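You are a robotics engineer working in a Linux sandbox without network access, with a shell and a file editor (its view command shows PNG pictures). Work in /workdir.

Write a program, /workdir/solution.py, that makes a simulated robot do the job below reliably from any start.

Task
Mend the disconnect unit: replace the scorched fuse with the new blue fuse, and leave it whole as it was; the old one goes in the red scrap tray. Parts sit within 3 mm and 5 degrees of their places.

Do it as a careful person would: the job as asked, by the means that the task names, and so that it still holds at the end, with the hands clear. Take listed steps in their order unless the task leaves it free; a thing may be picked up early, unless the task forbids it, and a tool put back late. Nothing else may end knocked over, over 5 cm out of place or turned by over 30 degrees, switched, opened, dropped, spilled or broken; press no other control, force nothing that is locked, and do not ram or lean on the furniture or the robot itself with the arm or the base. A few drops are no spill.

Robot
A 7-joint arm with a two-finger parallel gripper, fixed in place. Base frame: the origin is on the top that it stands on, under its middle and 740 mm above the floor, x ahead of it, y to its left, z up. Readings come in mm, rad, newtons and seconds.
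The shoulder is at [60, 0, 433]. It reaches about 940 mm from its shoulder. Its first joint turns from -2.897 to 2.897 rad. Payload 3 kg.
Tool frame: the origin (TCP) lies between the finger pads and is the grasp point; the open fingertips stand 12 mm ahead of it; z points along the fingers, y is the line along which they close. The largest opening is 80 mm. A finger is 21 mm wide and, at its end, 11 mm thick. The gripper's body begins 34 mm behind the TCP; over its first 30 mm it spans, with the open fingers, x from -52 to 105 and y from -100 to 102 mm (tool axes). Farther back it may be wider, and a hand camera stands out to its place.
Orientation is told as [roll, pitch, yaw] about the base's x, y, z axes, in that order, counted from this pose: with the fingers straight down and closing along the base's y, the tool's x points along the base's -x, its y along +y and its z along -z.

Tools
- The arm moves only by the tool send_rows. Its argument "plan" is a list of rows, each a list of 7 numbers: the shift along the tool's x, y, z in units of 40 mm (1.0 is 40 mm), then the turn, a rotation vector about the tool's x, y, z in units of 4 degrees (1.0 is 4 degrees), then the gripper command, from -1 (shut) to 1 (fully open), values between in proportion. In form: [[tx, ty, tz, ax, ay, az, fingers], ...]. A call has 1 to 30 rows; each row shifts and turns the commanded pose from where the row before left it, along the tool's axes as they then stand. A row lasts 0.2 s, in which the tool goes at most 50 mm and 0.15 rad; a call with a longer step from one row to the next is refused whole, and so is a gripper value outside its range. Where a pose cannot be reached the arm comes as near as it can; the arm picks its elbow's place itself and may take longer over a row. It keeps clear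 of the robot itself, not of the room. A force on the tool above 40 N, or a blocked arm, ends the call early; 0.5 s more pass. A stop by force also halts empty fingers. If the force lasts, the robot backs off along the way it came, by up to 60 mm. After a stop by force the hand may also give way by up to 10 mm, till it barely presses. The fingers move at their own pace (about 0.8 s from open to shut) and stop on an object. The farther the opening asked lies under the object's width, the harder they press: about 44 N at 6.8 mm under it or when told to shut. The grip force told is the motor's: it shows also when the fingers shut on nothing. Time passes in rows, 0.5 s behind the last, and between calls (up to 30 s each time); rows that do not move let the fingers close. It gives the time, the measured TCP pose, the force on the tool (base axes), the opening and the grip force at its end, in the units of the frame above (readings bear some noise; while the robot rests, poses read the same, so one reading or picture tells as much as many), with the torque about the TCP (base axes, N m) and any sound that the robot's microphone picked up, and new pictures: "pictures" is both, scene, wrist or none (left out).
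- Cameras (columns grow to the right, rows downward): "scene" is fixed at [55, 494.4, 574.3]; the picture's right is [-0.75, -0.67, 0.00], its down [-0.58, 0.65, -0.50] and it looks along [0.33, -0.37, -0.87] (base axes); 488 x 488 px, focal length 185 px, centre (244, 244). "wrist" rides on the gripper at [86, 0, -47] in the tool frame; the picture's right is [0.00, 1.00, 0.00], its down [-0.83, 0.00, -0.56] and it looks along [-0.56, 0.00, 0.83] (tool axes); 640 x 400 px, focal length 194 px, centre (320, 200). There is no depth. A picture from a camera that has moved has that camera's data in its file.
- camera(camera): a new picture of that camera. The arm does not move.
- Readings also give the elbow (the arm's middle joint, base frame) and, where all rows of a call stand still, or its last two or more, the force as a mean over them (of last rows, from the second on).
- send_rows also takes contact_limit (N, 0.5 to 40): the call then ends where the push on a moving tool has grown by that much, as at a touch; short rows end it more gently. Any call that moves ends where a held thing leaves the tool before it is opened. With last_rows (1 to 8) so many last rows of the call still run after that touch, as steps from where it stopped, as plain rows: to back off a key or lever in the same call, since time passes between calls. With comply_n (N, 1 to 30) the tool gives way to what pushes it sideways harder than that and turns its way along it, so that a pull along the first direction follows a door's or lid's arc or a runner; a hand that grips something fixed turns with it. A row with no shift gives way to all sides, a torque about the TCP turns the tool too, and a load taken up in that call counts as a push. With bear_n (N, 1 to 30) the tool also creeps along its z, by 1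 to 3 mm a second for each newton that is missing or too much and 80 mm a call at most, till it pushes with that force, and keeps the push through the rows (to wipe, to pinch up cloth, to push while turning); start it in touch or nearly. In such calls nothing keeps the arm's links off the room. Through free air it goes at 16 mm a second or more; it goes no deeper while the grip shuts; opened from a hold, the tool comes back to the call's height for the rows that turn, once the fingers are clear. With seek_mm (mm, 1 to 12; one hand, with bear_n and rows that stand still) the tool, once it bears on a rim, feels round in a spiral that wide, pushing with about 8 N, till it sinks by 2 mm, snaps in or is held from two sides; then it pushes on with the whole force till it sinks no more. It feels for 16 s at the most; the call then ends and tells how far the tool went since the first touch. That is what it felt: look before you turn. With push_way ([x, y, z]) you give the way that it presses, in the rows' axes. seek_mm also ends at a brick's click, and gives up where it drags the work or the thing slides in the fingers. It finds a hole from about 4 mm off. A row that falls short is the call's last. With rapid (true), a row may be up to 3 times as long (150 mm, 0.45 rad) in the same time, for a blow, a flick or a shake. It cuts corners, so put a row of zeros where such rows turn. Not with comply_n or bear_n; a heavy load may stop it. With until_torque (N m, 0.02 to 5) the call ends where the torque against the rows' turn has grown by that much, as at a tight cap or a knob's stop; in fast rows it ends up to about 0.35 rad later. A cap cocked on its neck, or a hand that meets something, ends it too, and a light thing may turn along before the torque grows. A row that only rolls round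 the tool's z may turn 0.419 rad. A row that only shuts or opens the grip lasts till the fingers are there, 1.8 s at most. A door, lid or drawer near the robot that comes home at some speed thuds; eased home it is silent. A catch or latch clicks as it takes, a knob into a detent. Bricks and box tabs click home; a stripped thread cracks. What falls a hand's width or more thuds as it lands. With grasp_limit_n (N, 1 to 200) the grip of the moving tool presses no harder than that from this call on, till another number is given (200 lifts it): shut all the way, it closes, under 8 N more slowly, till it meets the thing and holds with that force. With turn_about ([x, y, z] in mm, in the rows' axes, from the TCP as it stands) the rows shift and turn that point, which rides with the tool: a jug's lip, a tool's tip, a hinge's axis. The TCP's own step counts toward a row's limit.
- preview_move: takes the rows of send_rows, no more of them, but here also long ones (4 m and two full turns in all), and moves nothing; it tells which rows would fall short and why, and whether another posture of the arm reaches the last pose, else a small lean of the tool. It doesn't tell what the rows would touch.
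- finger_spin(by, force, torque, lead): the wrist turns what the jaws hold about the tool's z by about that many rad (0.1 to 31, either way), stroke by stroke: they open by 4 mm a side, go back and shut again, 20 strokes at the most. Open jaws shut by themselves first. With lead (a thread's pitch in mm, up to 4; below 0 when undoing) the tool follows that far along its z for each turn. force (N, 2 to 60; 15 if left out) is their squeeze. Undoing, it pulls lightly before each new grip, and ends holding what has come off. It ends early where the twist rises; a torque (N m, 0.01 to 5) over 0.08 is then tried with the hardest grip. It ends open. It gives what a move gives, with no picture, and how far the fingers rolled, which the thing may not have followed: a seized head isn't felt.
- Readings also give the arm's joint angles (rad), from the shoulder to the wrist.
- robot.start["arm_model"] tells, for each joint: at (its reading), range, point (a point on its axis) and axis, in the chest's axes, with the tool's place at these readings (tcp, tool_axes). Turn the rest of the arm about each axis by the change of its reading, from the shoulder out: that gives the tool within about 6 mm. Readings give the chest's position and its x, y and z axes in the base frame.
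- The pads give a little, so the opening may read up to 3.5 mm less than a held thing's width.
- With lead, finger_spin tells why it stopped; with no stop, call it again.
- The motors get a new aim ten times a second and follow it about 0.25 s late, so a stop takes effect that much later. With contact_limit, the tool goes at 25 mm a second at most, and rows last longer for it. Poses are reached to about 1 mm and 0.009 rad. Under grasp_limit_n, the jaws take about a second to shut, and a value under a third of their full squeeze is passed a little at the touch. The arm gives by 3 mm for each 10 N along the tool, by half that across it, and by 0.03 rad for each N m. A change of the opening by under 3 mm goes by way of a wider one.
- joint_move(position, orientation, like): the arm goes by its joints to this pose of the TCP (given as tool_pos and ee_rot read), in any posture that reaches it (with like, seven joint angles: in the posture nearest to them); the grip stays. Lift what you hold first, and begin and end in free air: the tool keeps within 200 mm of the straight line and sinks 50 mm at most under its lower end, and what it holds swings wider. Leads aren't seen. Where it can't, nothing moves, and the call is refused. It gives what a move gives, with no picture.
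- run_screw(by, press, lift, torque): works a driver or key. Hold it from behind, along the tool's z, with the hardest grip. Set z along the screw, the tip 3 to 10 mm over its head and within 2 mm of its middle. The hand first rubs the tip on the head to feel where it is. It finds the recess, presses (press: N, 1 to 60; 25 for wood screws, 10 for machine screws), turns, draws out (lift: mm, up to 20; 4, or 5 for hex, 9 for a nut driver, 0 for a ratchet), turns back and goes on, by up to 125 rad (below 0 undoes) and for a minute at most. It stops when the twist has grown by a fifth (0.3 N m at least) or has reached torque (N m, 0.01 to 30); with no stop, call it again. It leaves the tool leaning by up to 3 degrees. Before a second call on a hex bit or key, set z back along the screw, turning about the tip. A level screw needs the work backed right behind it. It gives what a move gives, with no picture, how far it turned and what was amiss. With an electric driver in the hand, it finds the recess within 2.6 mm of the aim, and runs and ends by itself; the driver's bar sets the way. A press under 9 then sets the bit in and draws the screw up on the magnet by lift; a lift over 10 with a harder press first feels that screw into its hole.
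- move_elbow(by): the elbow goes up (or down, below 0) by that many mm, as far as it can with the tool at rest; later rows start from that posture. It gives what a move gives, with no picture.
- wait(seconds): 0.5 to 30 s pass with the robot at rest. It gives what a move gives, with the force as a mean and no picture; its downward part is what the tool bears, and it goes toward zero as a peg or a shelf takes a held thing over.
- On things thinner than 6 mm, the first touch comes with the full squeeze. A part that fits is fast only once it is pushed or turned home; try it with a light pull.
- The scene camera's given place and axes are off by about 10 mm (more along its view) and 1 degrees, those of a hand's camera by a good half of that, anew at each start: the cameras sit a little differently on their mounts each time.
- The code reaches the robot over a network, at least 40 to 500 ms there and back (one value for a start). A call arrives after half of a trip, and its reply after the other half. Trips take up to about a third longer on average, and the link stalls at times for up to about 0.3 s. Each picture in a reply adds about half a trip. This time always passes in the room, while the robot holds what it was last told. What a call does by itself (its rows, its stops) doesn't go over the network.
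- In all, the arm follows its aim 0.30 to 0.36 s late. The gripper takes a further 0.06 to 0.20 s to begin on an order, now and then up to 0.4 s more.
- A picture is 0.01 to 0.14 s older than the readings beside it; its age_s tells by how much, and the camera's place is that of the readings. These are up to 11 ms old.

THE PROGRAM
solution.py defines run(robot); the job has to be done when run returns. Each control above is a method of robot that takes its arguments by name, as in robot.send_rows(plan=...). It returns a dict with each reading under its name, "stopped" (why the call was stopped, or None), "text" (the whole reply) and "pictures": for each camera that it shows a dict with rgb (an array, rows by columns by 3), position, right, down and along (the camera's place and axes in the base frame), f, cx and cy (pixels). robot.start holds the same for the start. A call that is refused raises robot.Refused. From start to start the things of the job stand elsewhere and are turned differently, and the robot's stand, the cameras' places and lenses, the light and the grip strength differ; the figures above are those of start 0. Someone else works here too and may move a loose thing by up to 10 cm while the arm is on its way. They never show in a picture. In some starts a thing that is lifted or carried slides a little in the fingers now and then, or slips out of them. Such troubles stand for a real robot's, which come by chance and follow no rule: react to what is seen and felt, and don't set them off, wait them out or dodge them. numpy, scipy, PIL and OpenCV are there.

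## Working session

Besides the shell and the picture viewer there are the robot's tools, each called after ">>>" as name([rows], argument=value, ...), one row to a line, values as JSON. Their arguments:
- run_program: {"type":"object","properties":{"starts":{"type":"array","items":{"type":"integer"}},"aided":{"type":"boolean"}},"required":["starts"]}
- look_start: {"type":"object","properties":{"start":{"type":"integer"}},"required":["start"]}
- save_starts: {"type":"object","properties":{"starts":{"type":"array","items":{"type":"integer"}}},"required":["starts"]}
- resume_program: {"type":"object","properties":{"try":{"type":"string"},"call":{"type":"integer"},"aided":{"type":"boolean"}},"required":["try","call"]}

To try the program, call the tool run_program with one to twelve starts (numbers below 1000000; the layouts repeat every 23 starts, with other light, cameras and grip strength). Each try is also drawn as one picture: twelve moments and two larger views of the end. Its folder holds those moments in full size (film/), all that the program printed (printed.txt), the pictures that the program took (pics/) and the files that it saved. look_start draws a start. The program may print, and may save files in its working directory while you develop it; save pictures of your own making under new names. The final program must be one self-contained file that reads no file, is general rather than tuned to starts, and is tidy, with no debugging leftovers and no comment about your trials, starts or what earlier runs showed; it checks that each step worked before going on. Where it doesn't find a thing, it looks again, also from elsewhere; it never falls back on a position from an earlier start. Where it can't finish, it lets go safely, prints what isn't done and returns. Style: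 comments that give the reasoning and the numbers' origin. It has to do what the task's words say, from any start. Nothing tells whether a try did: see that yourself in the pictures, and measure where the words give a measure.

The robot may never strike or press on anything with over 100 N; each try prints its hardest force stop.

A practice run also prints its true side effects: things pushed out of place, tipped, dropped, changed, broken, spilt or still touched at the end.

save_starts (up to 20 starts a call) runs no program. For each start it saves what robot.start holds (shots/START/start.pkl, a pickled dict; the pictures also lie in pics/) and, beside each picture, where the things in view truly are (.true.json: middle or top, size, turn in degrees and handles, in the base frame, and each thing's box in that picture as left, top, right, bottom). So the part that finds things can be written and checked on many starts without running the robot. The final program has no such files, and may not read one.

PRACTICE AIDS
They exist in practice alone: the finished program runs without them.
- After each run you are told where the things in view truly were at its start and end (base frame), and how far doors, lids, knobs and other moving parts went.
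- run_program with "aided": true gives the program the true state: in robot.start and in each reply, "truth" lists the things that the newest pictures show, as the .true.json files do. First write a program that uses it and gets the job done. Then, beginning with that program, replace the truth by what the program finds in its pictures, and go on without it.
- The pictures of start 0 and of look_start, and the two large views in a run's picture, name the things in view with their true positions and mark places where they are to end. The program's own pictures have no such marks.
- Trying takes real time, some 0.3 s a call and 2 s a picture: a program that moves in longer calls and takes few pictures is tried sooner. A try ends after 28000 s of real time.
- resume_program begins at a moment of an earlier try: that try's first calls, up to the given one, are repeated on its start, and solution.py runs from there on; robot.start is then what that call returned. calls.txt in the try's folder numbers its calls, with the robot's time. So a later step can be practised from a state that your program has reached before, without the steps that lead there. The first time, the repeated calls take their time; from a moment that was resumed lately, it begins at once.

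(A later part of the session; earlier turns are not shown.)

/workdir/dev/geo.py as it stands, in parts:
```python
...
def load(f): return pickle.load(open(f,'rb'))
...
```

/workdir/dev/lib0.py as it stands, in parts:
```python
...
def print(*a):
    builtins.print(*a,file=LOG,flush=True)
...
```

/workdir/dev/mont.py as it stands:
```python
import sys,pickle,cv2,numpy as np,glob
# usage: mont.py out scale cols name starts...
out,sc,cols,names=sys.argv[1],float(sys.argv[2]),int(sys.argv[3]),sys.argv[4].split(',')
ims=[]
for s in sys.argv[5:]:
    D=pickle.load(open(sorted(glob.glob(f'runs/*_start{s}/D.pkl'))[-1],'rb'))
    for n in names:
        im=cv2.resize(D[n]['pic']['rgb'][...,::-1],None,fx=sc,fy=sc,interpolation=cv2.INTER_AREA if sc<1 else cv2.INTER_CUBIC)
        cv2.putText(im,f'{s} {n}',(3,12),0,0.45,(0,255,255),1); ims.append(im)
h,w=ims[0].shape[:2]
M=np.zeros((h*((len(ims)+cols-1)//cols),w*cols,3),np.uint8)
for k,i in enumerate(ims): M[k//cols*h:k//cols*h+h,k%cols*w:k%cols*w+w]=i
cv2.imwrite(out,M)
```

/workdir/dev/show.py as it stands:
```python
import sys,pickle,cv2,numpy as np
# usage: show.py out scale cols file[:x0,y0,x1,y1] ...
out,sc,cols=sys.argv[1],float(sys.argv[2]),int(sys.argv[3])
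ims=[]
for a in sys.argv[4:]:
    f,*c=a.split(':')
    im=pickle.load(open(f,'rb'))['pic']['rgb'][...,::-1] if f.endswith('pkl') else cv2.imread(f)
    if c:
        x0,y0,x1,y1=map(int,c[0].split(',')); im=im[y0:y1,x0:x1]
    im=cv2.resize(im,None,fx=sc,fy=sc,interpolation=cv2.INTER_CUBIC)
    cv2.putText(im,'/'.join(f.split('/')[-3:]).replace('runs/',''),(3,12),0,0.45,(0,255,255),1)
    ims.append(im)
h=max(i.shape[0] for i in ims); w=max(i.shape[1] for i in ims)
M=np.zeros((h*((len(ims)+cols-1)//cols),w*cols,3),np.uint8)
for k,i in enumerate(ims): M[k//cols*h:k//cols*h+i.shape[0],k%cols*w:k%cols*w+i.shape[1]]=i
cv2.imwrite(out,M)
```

View /workdir/my/a.png

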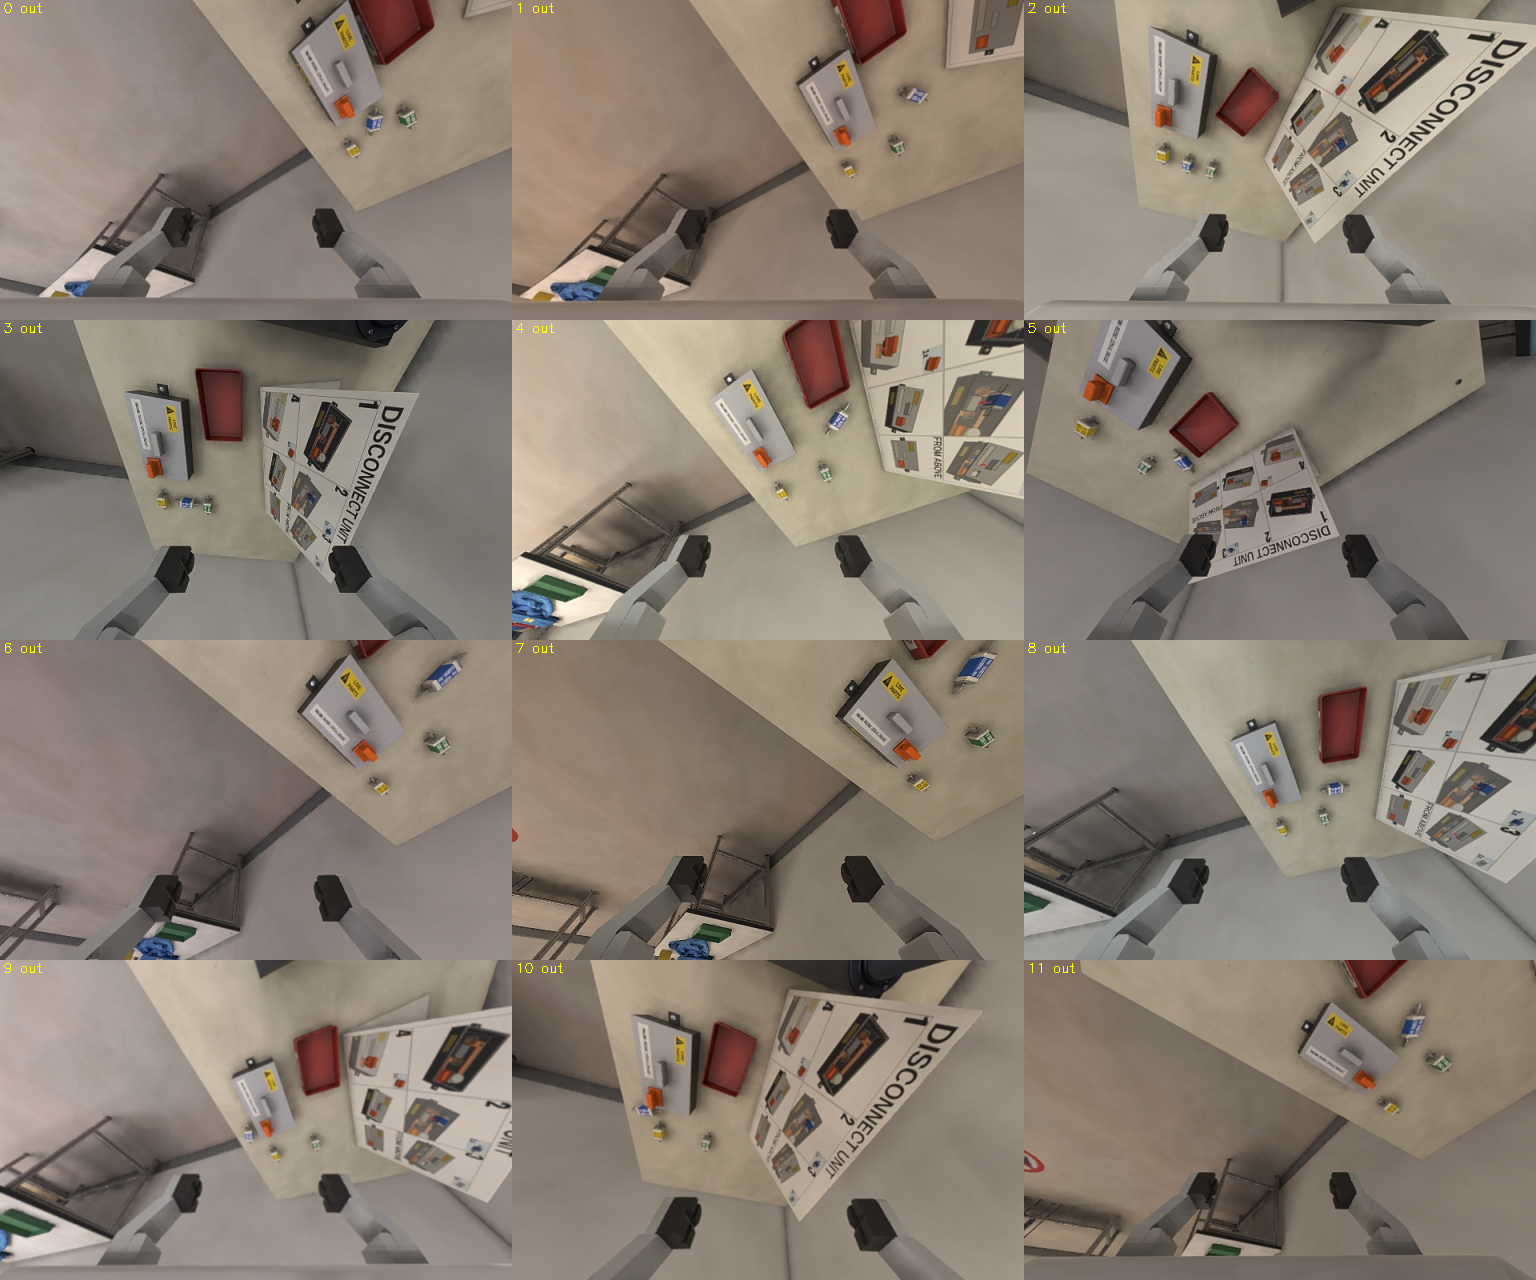

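View /workdir/my/b.png

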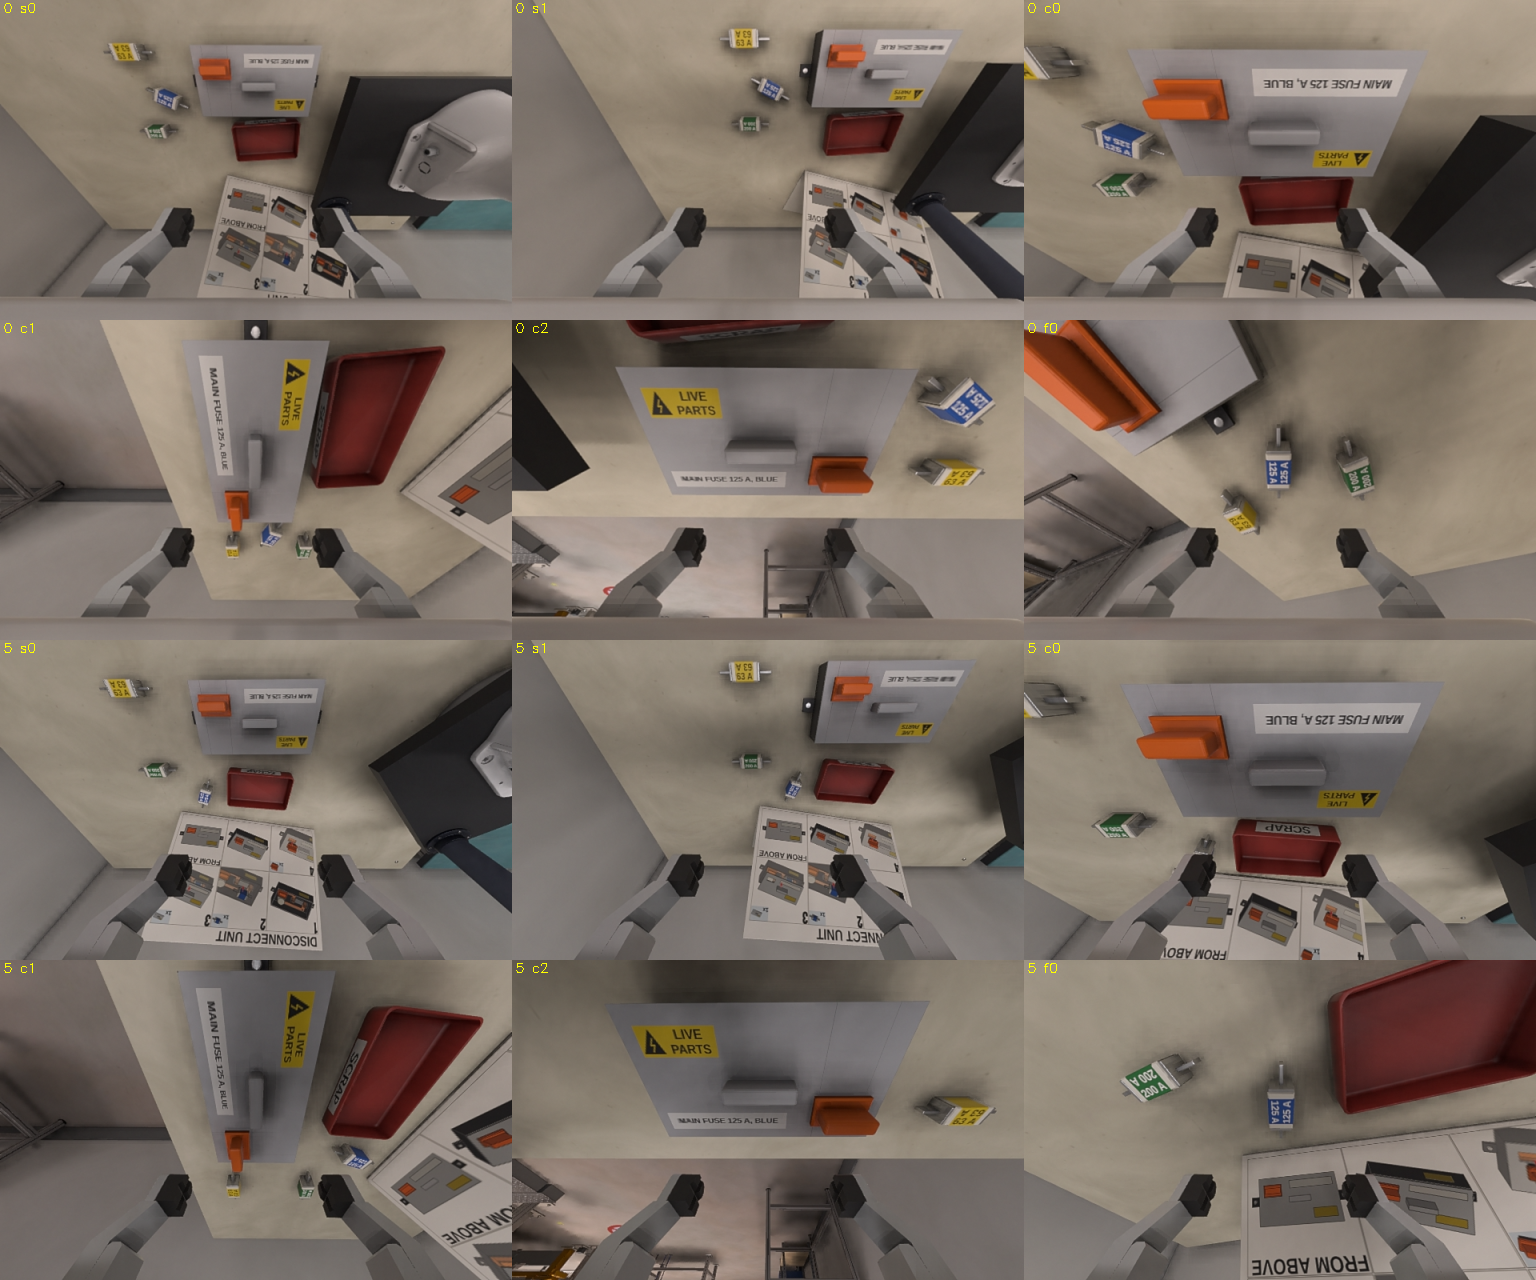

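>>> run_program(starts=[12,13,14,15,16,17,18,19,20,21,22], aided=true)

```text
start 12: the program ran to its end; ended at 30 s after 7 calls; force stops 0; side effects: none; picture: runs/012_start12/film.png
truly, at the start (base frame, mm): blue fuse middle [448.0, 408.0, 15.0], turned -97.0 degrees; grey lid middle [431.0, 247.0, 61.0], turned 45.0 degrees; orange service plug middle [499.0, 279.0, 63.0], turned 45.0 degrees; red scrap tray top [274.0, 298.0, 4.0], turned 36.0 degrees; red scrap tray middle [274.0, 298.0, 18.0], turned 36.0 degrees; yellow fuse middle [636.0, 382.0, 15.0], turned 45.0 degrees; green fuse middle [523.0, 495.0, 15.0], turned 45.0 degrees
truly, at the end (base frame, mm): blue fuse middle [448.0, 408.0, 15.0], turned -97.0 degrees; grey lid middle [431.0, 247.0, 61.0], turned 45.0 degrees; orange service plug middle [499.0, 279.0, 63.0], turned 45.0 degrees; red scrap tray top [274.0, 298.0, 4.0], turned 36.0 degrees; green fuse middle [523.0, 495.0, 15.0], turned 45.0 degrees; yellow fuse middle [636.0, 382.0, 15.0], turned 45.0 degrees; red scrap tray middle [274.0, 298.0, 18.0], turned 36.0 degrees; leaflet middle [247.0, 600.0, 133.0], turned 57.0 degrees
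bearing 46.0 34.0
[np.float64(0.08), np.float64(-0.02), np.float64(0.05), np.float64(0.1), np.float64(0.39), np.float64(0.83), np.float64(0.28)]

start 13: the program ran to its end; ended at 31 s after 7 calls; force stops 0; side effects: none; picture: runs/012_start13/film.png
truly, at the start (base frame, mm): blue fuse middle [599.0, 42.0, 15.0], turned -83.0 degrees; grey lid middle [537.0, 141.0, 61.0], turned 45.0 degrees; orange service plug middle [605.0, 173.0, 63.0], turned 45.0 degrees; red scrap tray top [392.0, 234.0, 4.0], turned 66.0 degrees; leaflet middle [343.0, 460.0, 133.0], turned 46.0 degrees; red scrap tray middle [392.0, 234.0, 18.0], turned 66.0 degrees
truly, at the end (base frame, mm): blue fuse middle [599.0, 42.0, 15.0], turned -83.0 degrees; grey lid middle [537.0, 141.0, 61.0], turned 45.0 degrees; orange service plug middle [605.0, 173.0, 63.0], turned 45.0 degrees; red scrap tray top [392.0, 234.0, 4.0], turned 66.0 degrees; red scrap tray middle [392.0, 234.0, 18.0], turned 66.0 degrees; green fuse middle [629.0, 389.0, 15.0], turned 45.0 degrees
bearing 32.0 16.0
[np.float64(-0.15), np.float64(-0.05), np.float64(0.34), np.float64(0.57), np.float64(0.79), np.float64(1.1), np.float64(0.74)]

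start 14: the program ran to its end; ended at 30 s after 7 calls; force stops 0; side effects: none; picture: runs/012_start14/film.png
truly, at the start (base frame, mm): blue fuse middle [707.0, 354.0, 15.0], turned 76.0 degrees; grey lid middle [537.0, 141.0, 61.0], turned 45.0 degrees; orange service plug middle [605.0, 173.0, 63.0], turned 45.0 degrees; red scrap tray top [415.0, 233.0, 4.0], turned 42.0 degrees; leaflet middle [358.0, 490.0, 133.0], turned 59.0 degrees; red scrap tray middle [415.0, 233.0, 18.0], turned 42.0 degrees; green fuse middle [629.0, 389.0, 15.0], turned 45.0 degrees
truly, at the end (base frame, mm): blue fuse middle [707.0, 354.0, 15.0], turned 76.0 degrees; grey lid middle [537.0, 141.0, 61.0], turned 45.0 degrees; red scrap tray top [415.0, 233.0, 4.0], turned 42.0 degrees; yellow fuse middle [743.0, 276.0, 15.0], turned 45.0 degrees; green fuse middle [629.0, 389.0, 15.0], turned 45.0 degrees; red scrap tray middle [415.0, 233.0, 18.0], turned 42.0 degrees; leaflet middle [358.0, 490.0, 133.0], turned 59.0 degrees
bearing 27.0 16.0
[np.float64(-0.17), np.float64(-0.05), np.float64(0.32), np.float64(0.56), np.float64(0.8), np.float64(1.11), np.float64(0.63)]

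start 15: the program ran to its end; ended at 29 s after 7 calls; force stops 0; side effects: none; picture: runs/012_start15/film.png
truly, at the start (base frame, mm): blue fuse middle [603.0, 172.0, 15.0], turned 42.0 degrees; grey lid middle [467.0, 141.0, 61.0], turned 45.0 degrees; orange service plug middle [534.0, 173.0, 63.0], turned 45.0 degrees; red scrap tray top [288.0, 212.0, 4.0], turned 26.0 degrees; green fuse middle [559.0, 389.0, 15.0], turned 45.0 degrees; yellow fuse middle [672.0, 276.0, 15.0], turned 45.0 degrees; red scrap tray middle [288.0, 212.0, 18.0], turned 26.0 degrees; leaflet middle [237.0, 447.0, 133.0], turned 43.0 degrees
truly, at the end (base frame, mm): blue fuse middle [603.0, 172.0, 15.0], turned 42.0 degrees; grey lid middle [467.0, 141.0, 61.0], turned 45.0 degrees; orange service plug middle [534.0, 173.0, 63.0], turned 45.0 degrees; red scrap tray top [288.0, 212.0, 4.0], turned 26.0 degrees; yellow fuse middle [672.0, 276.0, 15.0], turned 45.0 degrees; green fuse middle [559.0, 389.0, 15.0], turned 45.0 degrees; red scrap tray middle [288.0, 212.0, 18.0], turned 26.0 degrees
bearing 71.0 19.0
[np.float64(0.13), np.float64(-0.14), np.float64(0.13), np.float64(0.36), np.float64(0.58), np.float64(0.99), np.float64(0.65)]

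start 16: the program ran to its end; ended at 27 s after 7 calls; force stops 0; side effects: none; picture: runs/012_start16/film.png
truly, at the start (base frame, mm): blue fuse middle [293.0, 632.0, 15.0], turned -141.0 degrees; grey lid middle [330.0, 430.0, 61.0], turned 90.0 degrees; orange service plug middle [355.0, 500.0, 63.0], turned 90.0 degrees; red scrap tray top [157.0, 428.0, 4.0], turned 84.0 degrees
truly, at the end (base frame, mm): blue fuse middle [293.0, 632.0, 15.0], turned -141.0 degrees; grey lid middle [330.0, 430.0, 61.0], turned 90.0 degrees; orange service plug middle [355.0, 500.0, 63.0], turned 90.0 degrees; red scrap tray top [157.0, 428.0, 4.0], turned 84.0 degrees; green fuse middle [220.0, 670.0, 15.0], turned 90.0 degrees; yellow fuse middle [380.0, 670.0, 15.0], turned 90.0 degrees; red scrap tray middle [157.0, 428.0, 18.0], turned 84.0 degrees; leaflet middle [-24.0, 466.0, 133.0], turned 88.0 degrees
bearing 48.0 58.0
[np.float64(0.11), np.float64(0.0), np.float64(-0.08), np.float64(-0.12), np.float64(0.22), np.float64(0.58), np.float64(0.39)]

start 17: the program ran to its end; ended at 30 s after 7 calls; force stops 0; side effects: none; picture: runs/012_start17/film.png
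truly, at the start (base frame, mm): blue fuse middle [616.0, -157.0, 15.0], turned -1.0 degrees; grey lid middle [380.0, -180.0, 61.0], turned 0.0 degrees; orange service plug middle [450.0, -205.0, 63.0], turned 0.0 degrees; red scrap tray top [265.0, -28.0, 4.0], turned 0.0 degrees; leaflet middle [442.0, 159.0, 133.0], turned 0.0 degrees
truly, at the end (base frame, mm): blue fuse middle [616.0, -157.0, 15.0], turned -1.0 degrees; grey lid middle [380.0, -180.0, 61.0], turned 0.0 degrees; orange service plug middle [450.0, -205.0, 63.0], turned 0.0 degrees; red scrap tray top [265.0, -28.0, 4.0], turned 0.0 degrees; yellow fuse middle [620.0, -230.0, 15.0], turned 0.0 degrees; green fuse middle [620.0, -70.0, 15.0], turned 0.0 degrees; leaflet middle [442.0, 159.0, 133.0], turned 0.0 degrees; red scrap tray middle [265.0, -28.0, 18.0], turned 0.0 degrees
bearing -1.0 -29.0
[np.float64(-0.13), np.float64(-0.53), np.float64(0.18), np.float64(0.85), np.float64(0.88), np.float64(1.27), np.float64(0.88)]

start 18: the program ran to its end; ended at 30 s after 7 calls; force stops 0; side effects: none; picture: runs/012_start18/film.png
truly, at the start (base frame, mm): blue fuse middle [332.0, 727.0, 15.0], turned 147.0 degrees; grey lid middle [330.0, 380.0, 61.0], turned 90.0 degrees; orange service plug middle [355.0, 450.0, 63.0], turned 90.0 degrees; red scrap tray top [162.0, 349.0, 4.0], turned 94.0 degrees; red scrap tray middle [162.0, 349.0, 18.0], turned 94.0 degrees; yellow fuse middle [380.0, 620.0, 15.0], turned 90.0 degrees; green fuse middle [220.0, 620.0, 15.0], turned 90.0 degrees; leaflet middle [-33.0, 460.0, 133.0], turned 86.0 degrees
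truly, at the end (base frame, mm): blue fuse middle [332.0, 727.0, 15.0], turned 147.0 degrees; grey lid middle [330.0, 380.0, 61.0], turned 90.0 degrees; orange service plug middle [355.0, 450.0, 63.0], turned 90.0 degrees; red scrap tray top [162.0, 349.0, 4.0], turned 94.0 degrees; yellow fuse middle [380.0, 620.0, 15.0], turned 90.0 degrees; green fuse middle [220.0, 620.0, 15.0], turned 90.0 degrees; red scrap tray middle [162.0, 349.0, 18.0], turned 94.0 degrees; leaflet middle [-33.0, 460.0, 133.0], turned 86.0 degrees
bearing 59.0 55.0
[np.float64(-0.01), np.float64(-0.06), np.float64(0.1), np.float64(0.25), np.float64(0.53), np.float64(0.9), np.float64(0.25)]

start 19: the program ran to its end; ended at 29 s after 7 calls; force stops 0; side effects: none; picture: runs/012_start19/film.png
truly, at the start (base frame, mm): blue fuse middle [620.0, 471.0, 15.0], turned -169.0 degrees; grey lid middle [396.0, 212.0, 61.0], turned 45.0 degrees; orange service plug middle [463.0, 244.0, 63.0], turned 45.0 degrees; red scrap tray top [270.0, 294.0, 4.0], turned 42.0 degrees; green fuse middle [488.0, 460.0, 15.0], turned 45.0 degrees; leaflet middle [183.0, 527.0, 133.0], turned 47.0 degrees; red scrap tray middle [270.0, 294.0, 18.0], turned 42.0 degrees; yellow fuse middle [601.0, 346.0, 15.0], turned 45.0 degrees
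truly, at the end (base frame, mm): blue fuse middle [620.0, 471.0, 15.0], turned -169.0 degrees; grey lid middle [396.0, 212.0, 61.0], turned 45.0 degrees; orange service plug middle [463.0, 244.0, 63.0], turned 45.0 degrees; red scrap tray top [270.0, 294.0, 4.0], turned 42.0 degrees; yellow fuse middle [601.0, 346.0, 15.0], turned 45.0 degrees; green fuse middle [488.0, 460.0, 15.0], turned 45.0 degrees; red scrap tray middle [270.0, 294.0, 18.0], turned 42.0 degrees; leaflet middle [183.0, 527.0, 133.0], turned 47.0 degrees
bearing 8.0 32.0
[np.float64(-0.21), np.float64(-0.26), np.float64(0.18), np.float64(0.51), np.float64(0.68), np.float64(1.11), np.float64(0.71)]

start 20: the program ran to its end; ended at 33 s after 8 calls; force stops 0; side effects: none; picture: runs/012_start20/film.png
truly, at the start (base frame, mm): blue fuse middle [196.0, 611.0, 15.0], turned -1.0 degrees; grey lid middle [330.0, 480.0, 61.0], turned 90.0 degrees; orange service plug middle [355.0, 550.0, 63.0], turned 90.0 degrees; red scrap tray top [188.0, 410.0, 4.0], turned 83.0 degrees
truly, at the end (base frame, mm): blue fuse middle [196.0, 611.0, 15.0], turned -1.0 degrees; grey lid middle [330.0, 480.0, 61.0], turned 90.0 degrees; orange service plug middle [355.0, 550.0, 63.0], turned 90.0 degrees; red scrap tray top [188.0, 410.0, 4.0], turned 83.0 degrees; green fuse middle [220.0, 720.0, 15.0], turned 90.0 degrees; red scrap tray middle [188.0, 410.0, 18.0], turned 83.0 degrees; yellow fuse middle [380.0, 720.0, 15.0], turned 90.0 degrees; leaflet middle [-18.0, 449.0, 133.0], turned 93.0 degrees
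bearing 51.0 61.0
[np.float64(0.3), np.float64(-0.09), np.float64(-0.34), np.float64(-0.49), np.float64(-0.11), np.float64(0.2), np.float64(-0.52)]

start 21: the program ran to its end; ended at 29 s after 7 calls; force stops 0; side effects: none; picture: runs/012_start21/film.png
truly, at the start (base frame, mm): blue fuse middle [571.0, 33.0, 15.0], turned 76.0 degrees; grey lid middle [502.0, 106.0, 61.0], turned 45.0 degrees; orange service plug middle [569.0, 138.0, 63.0], turned 45.0 degrees; red scrap tray top [310.0, 107.0, 4.0], turned 43.0 degrees
truly, at the end (base frame, mm): blue fuse middle [571.0, 33.0, 15.0], turned 76.0 degrees; grey lid middle [502.0, 106.0, 61.0], turned 45.0 degrees; orange service plug middle [569.0, 138.0, 63.0], turned 45.0 degrees; red scrap tray top [310.0, 107.0, 4.0], turned 43.0 degrees; yellow fuse middle [707.0, 240.0, 15.0], turned 45.0 degrees; red scrap tray middle [310.0, 107.0, 18.0], turned 43.0 degrees; green fuse middle [594.0, 354.0, 15.0], turned 45.0 degrees; leaflet middle [286.0, 365.0, 133.0], turned 44.0 degrees
bearing -17.0 13.0
[np.float64(-0.22), np.float64(-0.14), np.float64(0.19), np.float64(0.45), np.float64(0.66), np.float64(1.03), np.float64(0.69)]

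start 22: the program ran to its end; ended at 32 s after 8 calls; force stops 0; side effects: none; picture: runs/012_start22/film.png
truly, at the start (base frame, mm): blue fuse middle [383.0, 183.0, 15.0], turned -23.0 degrees; grey lid middle [361.0, 318.0, 61.0], turned 45.0 degrees; orange service plug middle [428.0, 350.0, 63.0], turned 45.0 degrees; red scrap tray top [245.0, 416.0, 4.0], turned 41.0 degrees; yellow fuse middle [566.0, 452.0, 15.0], turned 45.0 degrees
truly, at the end (base frame, mm): blue fuse middle [383.0, 183.0, 15.0], turned -23.0 degrees; grey lid middle [361.0, 318.0, 61.0], turned 45.0 degrees; orange service plug middle [428.0, 350.0, 63.0], turned 45.0 degrees; red scrap tray top [245.0, 416.0, 4.0], turned 41.0 degrees; red scrap tray middle [245.0, 416.0, 18.0], turned 41.0 degrees; yellow fuse middle [566.0, 452.0, 15.0], turned 45.0 degrees; green fuse middle [453.0, 566.0, 15.0], turned 45.0 degrees
bearing 22.0 47.0
[np.float64(-0.02), np.float64(0.0), np.float64(0.02), np.float64(0.0), np.float64(0.32), np.float64(0.75), np.float64(-0.06)]
```

```bash
cd /workdir && cat > /tmp/t.py <<'E'
import pickle,numpy as np,json,glob
from scipy.spatial.transform import Rotation as Rot
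np.set_printoptions(precision=2,suppress=True,linewidth=200)
for s in range(0,40,1):
    S=pickle.load(open(f'shots/{s}/start.pkl','rb'))
    R=Rot.from_euler('xyz',S['ee_rot']).as_matrix()@np.diag([-1,1,-1]); p=np.array(S['tool_pos'])
    w=S['pictures']['wrist']; c=S['pictures']['scene']
    hit=c['position']-c['along']*c['position'][2]/c['along'][2]
    L=None
    for f in glob.glob(f'shots/{s}/pics/*.true.json'):
        J=json.load(open(f))
        for t in (J if isinstance(J,list) else J.get('things',[])):
            if t['name']=='grey lid': L=t
    pb=lambda x:(int(np.hypot(x[0]-60,x[1])),int(np.degrees(np.arctan2(x[1],x[0]-60))))
    print(s,(R.T@(w['position']-p)).round(1),(R.T@w['along']),round(w['f'],1),w['cx'],w['cy'],'scene',pb(c['position']),int(c['position'][2]),'hit',pb(hit),'tool',pb(p),int(p[2]),'lid',L and pb(L['centre']))
E
python /tmp/t.py
```

```text
0 [ 85.6   0.8 -48.5] [-0.56 -0.    0.83] 193.8 320.0 200.0 scene (494, 90) 574 hit (328, 49) tool (438, 46) 302 lid (386, 79)
1 [ 86.1   0.6 -48.5] [-0.56  0.    0.83] 193.8 320.0 200.0 scene (725, 61) 576 hit (488, 8) tool (426, 11) 343 lid (445, 33)
2 [ 84.9  -0.7 -48.4] [-0.56 -0.    0.83] 193.8 320.0 200.0 scene (512, -71) 741 hit (1150, 68) tool (455, 53) 327 lid (445, 33)
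3 [ 85.9   0.8 -48.3] [-0.56  0.    0.83] 193.8 320.0 200.0 scene (663, 76) 574 hit (449, 99) tool (501, 108) 257 lid (509, 70)
4 [ 86.9   0.9 -48.6] [-0.56 -0.    0.83] 193.8 320.0 200.0 scene (640, -90) 737 hit (340, 14) tool (432, -31) 353 lid (413, 9)
5 [ 84.4  -0.1 -48.8] [-0.56 -0.    0.83] 193.8 320.0 200.0 scene (520, 72) 573 hit (380, 93) tool (427, 92) 318 lid (437, 46)
6 [ 86.7  -0.4 -48.3] [-0.56 -0.    0.83] 193.8 320.0 200.0 scene (722, 62) 577 hit (112, -8) tool (426, 14) 334 lid (411, 25)
7 [ 85.6   1.  -48.1] [-0.56  0.    0.83] 193.8 320.0 200.0 scene (723, 61) 578 hit (450, -11) tool (436, 16) 353 lid (458, 27)
8 [ 86.7   0.4 -48.3] [-0.56 -0.    0.83] 193.8 320.0 200.0 scene (726, 62) 734 hit (436, 24) tool (468, 14) 274 lid (476, 21)
9 [ 86.4   1.  -48.7] [-0.56  0.    0.83] 193.8 320.0 200.0 scene (726, 62) 734 hit (332, 67) tool (450, 98) 307 lid (509, 70)
10 [ 85.    0.5 -48.3] [-0.56 -0.    0.83] 193.8 320.0 200.0 scene (597, 56) 575 hit (387, 107) tool (508, 115) 264 lid (494, 75)
11 [ 86.5   0.4 -48.4] [-0.56 -0.    0.83] 193.8 320.0 200.0 scene (643, -90) 737 hit (685, -15) tool (494, -18) 283 lid (413, 9)
12 [ 86.2  -0.3 -48.2] [-0.56  0.    0.83] 193.8 320.0 200.0 scene (723, 62) 575 hit (255, 45) tool (429, 23) 303 lid (445, 33)
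13 [ 85.6  -1.4 -48.6] [-0.56 -0.    0.83] 193.8 320.0 200.0 scene (724, -61) 738 hit (660, 31) tool (385, 53) 338 lid (497, 16)
14 [ 84.8   0.6 -48.6] [-0.56 -0.    0.83] 193.8 320.0 200.0 scene (599, 55) 574 hit (411, 27) tool (431, 55) 306 lid (497, 16)
15 [ 85.9  -0.9 -48.2] [-0.56  0.    0.83] 193.8 320.0 200.0 scene (721, -61) 740 hit (881, 71) tool (507, 31) 359 lid (430, 19)
16 [ 86.6   1.1 -48.6] [-0.56 -0.    0.83] 193.8 320.0 200.0 scene (644, 90) 734 hit (420, 47) tool (456, 18) 288 lid (507, 57)
17 [ 86.3   0.3 -47.8] [-0.56 -0.    0.83] 193.8 320.0 200.0 scene (520, -71) 736 hit (615, -1) tool (505, 26) 340 lid (367, -29)
18 [ 85.9  -1.1 -48.3] [-0.56  0.    0.83] 193.8 320.0 200.0 scene (500, 90) 574 hit (588, 59) tool (442, 47) 266 lid (466, 54)
19 [ 85.2  -0.9 -48.4] [-0.56  0.    0.83] 193.8 320.0 200.0 scene (663, 75) 578 hit (778, 8) tool (516, 51) 321 lid (397, 32)
20 [ 85.1   0.5 -48.3] [-0.56 -0.    0.83] 193.8 320.0 200.0 scene (660, 75) 575 hit (261, 50) tool (427, 17) 280 lid (550, 60)
21 [ 86.1   1.1 -48.4] [-0.56 -0.    0.83] 193.8 320.0 200.0 scene (493, -90) 735 hit (326, -16) tool (428, -22) 347 lid (454, 13)
22 [ 84.8  -0.2 -48.4] [-0.56 -0.    0.83] 193.8 320.0 200.0 scene (518, 71) 734 hit (233, 22) tool (469, 27) 363 lid (437, 46)
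23 [ 87.1   0.3 -48.4] [-0.56  0.    0.83] 193.8 320.0 200.0 scene (641, 90) 735 hit (122, 90) tool (448, 55) 346 lid (386, 79)
24 [ 86.1   1.1 -48.4] [-0.56 -0.    0.83] 193.8 320.0 200.0 scene (723, 62) 576 hit (212, 82) tool (526, 85) 354 lid (445, 33)
25 [ 86.5   1.  -48.5] [-0.56 -0.    0.83] 193.8 320.0 200.0 scene (660, 75) 576 hit (333, 22) tool (410, 80) 271 lid (445, 33)
26 [ 85.9   0.7 -48.2] [-0.56  0.    0.83] 193.8 320.0 200.0 scene (664, 76) 733 hit (458, 92) tool (408, 57) 270 lid (509, 70)
27 [ 85.3   0.8 -48.2] [-0.56  0.    0.83] 193.8 320.0 200.0 scene (514, -71) 579 hit (553, 41) tool (437, 40) 261 lid (413, 9)
28 [ 86.5   0.7 -48.2] [-0.56 -0.    0.83] 193.8 320.0 200.0 scene (725, 62) 574 hit (394, 39) tool (514, 66) 333 lid (437, 46)
29 [ 82.1  -0.3 -45.4] [-0.56  0.    0.83] 193.8 320.0 200.0 scene (597, 55) 575 hit (369, 10) tool (473, 10) 268 lid (411, 25)
30 [ 85.9  -1.1 -48.6] [-0.56  0.    0.83] 193.8 320.0 200.0 scene (723, 61) 577 hit (317, -10) tool (432, -13) 265 lid (458, 27)
31 [ 85.6  -1.2 -48.7] [-0.56  0.    0.83] 193.8 320.0 200.0 scene (729, 61) 734 hit (620, 20) tool (507, 29) 346 lid (476, 21)
32 [ 85.   -0.1 -48.5] [-0.56  0.    0.83] 193.8 320.0 200.0 scene (498, 90) 733 hit (557, 50) tool (420, 37) 355 lid (509, 70)
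33 [ 85.4   1.  -48.3] [-0.56  0.    0.83] 193.8 320.0 200.0 scene (725, 62) 734 hit (319, 96) tool (509, 110) 272 lid (494, 75)
34 [ 84.8  -0.4 -48.5] [-0.56 -0.    0.83] 193.8 320.0 200.0 scene (488, -90) 740 hit (1099, 51) tool (438, -28) 259 lid (413, 9)
35 [ 85.   -0.4 -48.3] [-0.56  0.    0.83] 193.8 320.0 200.0 scene (724, 62) 735 hit (189, 18) tool (426, -10) 293 lid (445, 33)
36 [ 84.9   0.7 -48.4] [-0.56  0.    0.83] 193.8 320.0 200.0 scene (726, -61) 735 hit (505, -5) tool (427, 19) 297 lid (497, 16)
37 [ 85.1   0.4 -48.3] [-0.56  0.    0.83] 193.8 320.0 200.0 scene (600, 55) 734 hit (513, 9) tool (460, 6) 305 lid (497, 16)
38 [ 85.4  -1.  -48.3] [-0.56 -0.    0.83] 193.8 320.0 200.0 scene (597, -54) 739 hit (982, 41) tool (500, 10) 262 lid (430, 19)
39 [ 85.   -0.5 -48.4] [-0.56  0.    0.83] 193.8 320.0 200.0 scene (661, 76) 574 hit (318, 95) tool (420, 103) 325 lid (507, 57)
```

```bash
cd /workdir && ls runs/012_start15/film | head -20 && python dev/show.py my/a.png 1 3 runs/012_start15/film/0[3-8]*.png 2>&1 | tail -1; python dev/mont.py my/b.png 0.8 3 s0,s1,f0 15 18 20 21
```

```text
00_0s.png
01_0s.png
02_9s.png
03_9s.png
04_9s.png
05_15s.png
06_15s.png
07_24s.png
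08_24s.png
09_24s.png
10_29s.png
11_29s.png
```

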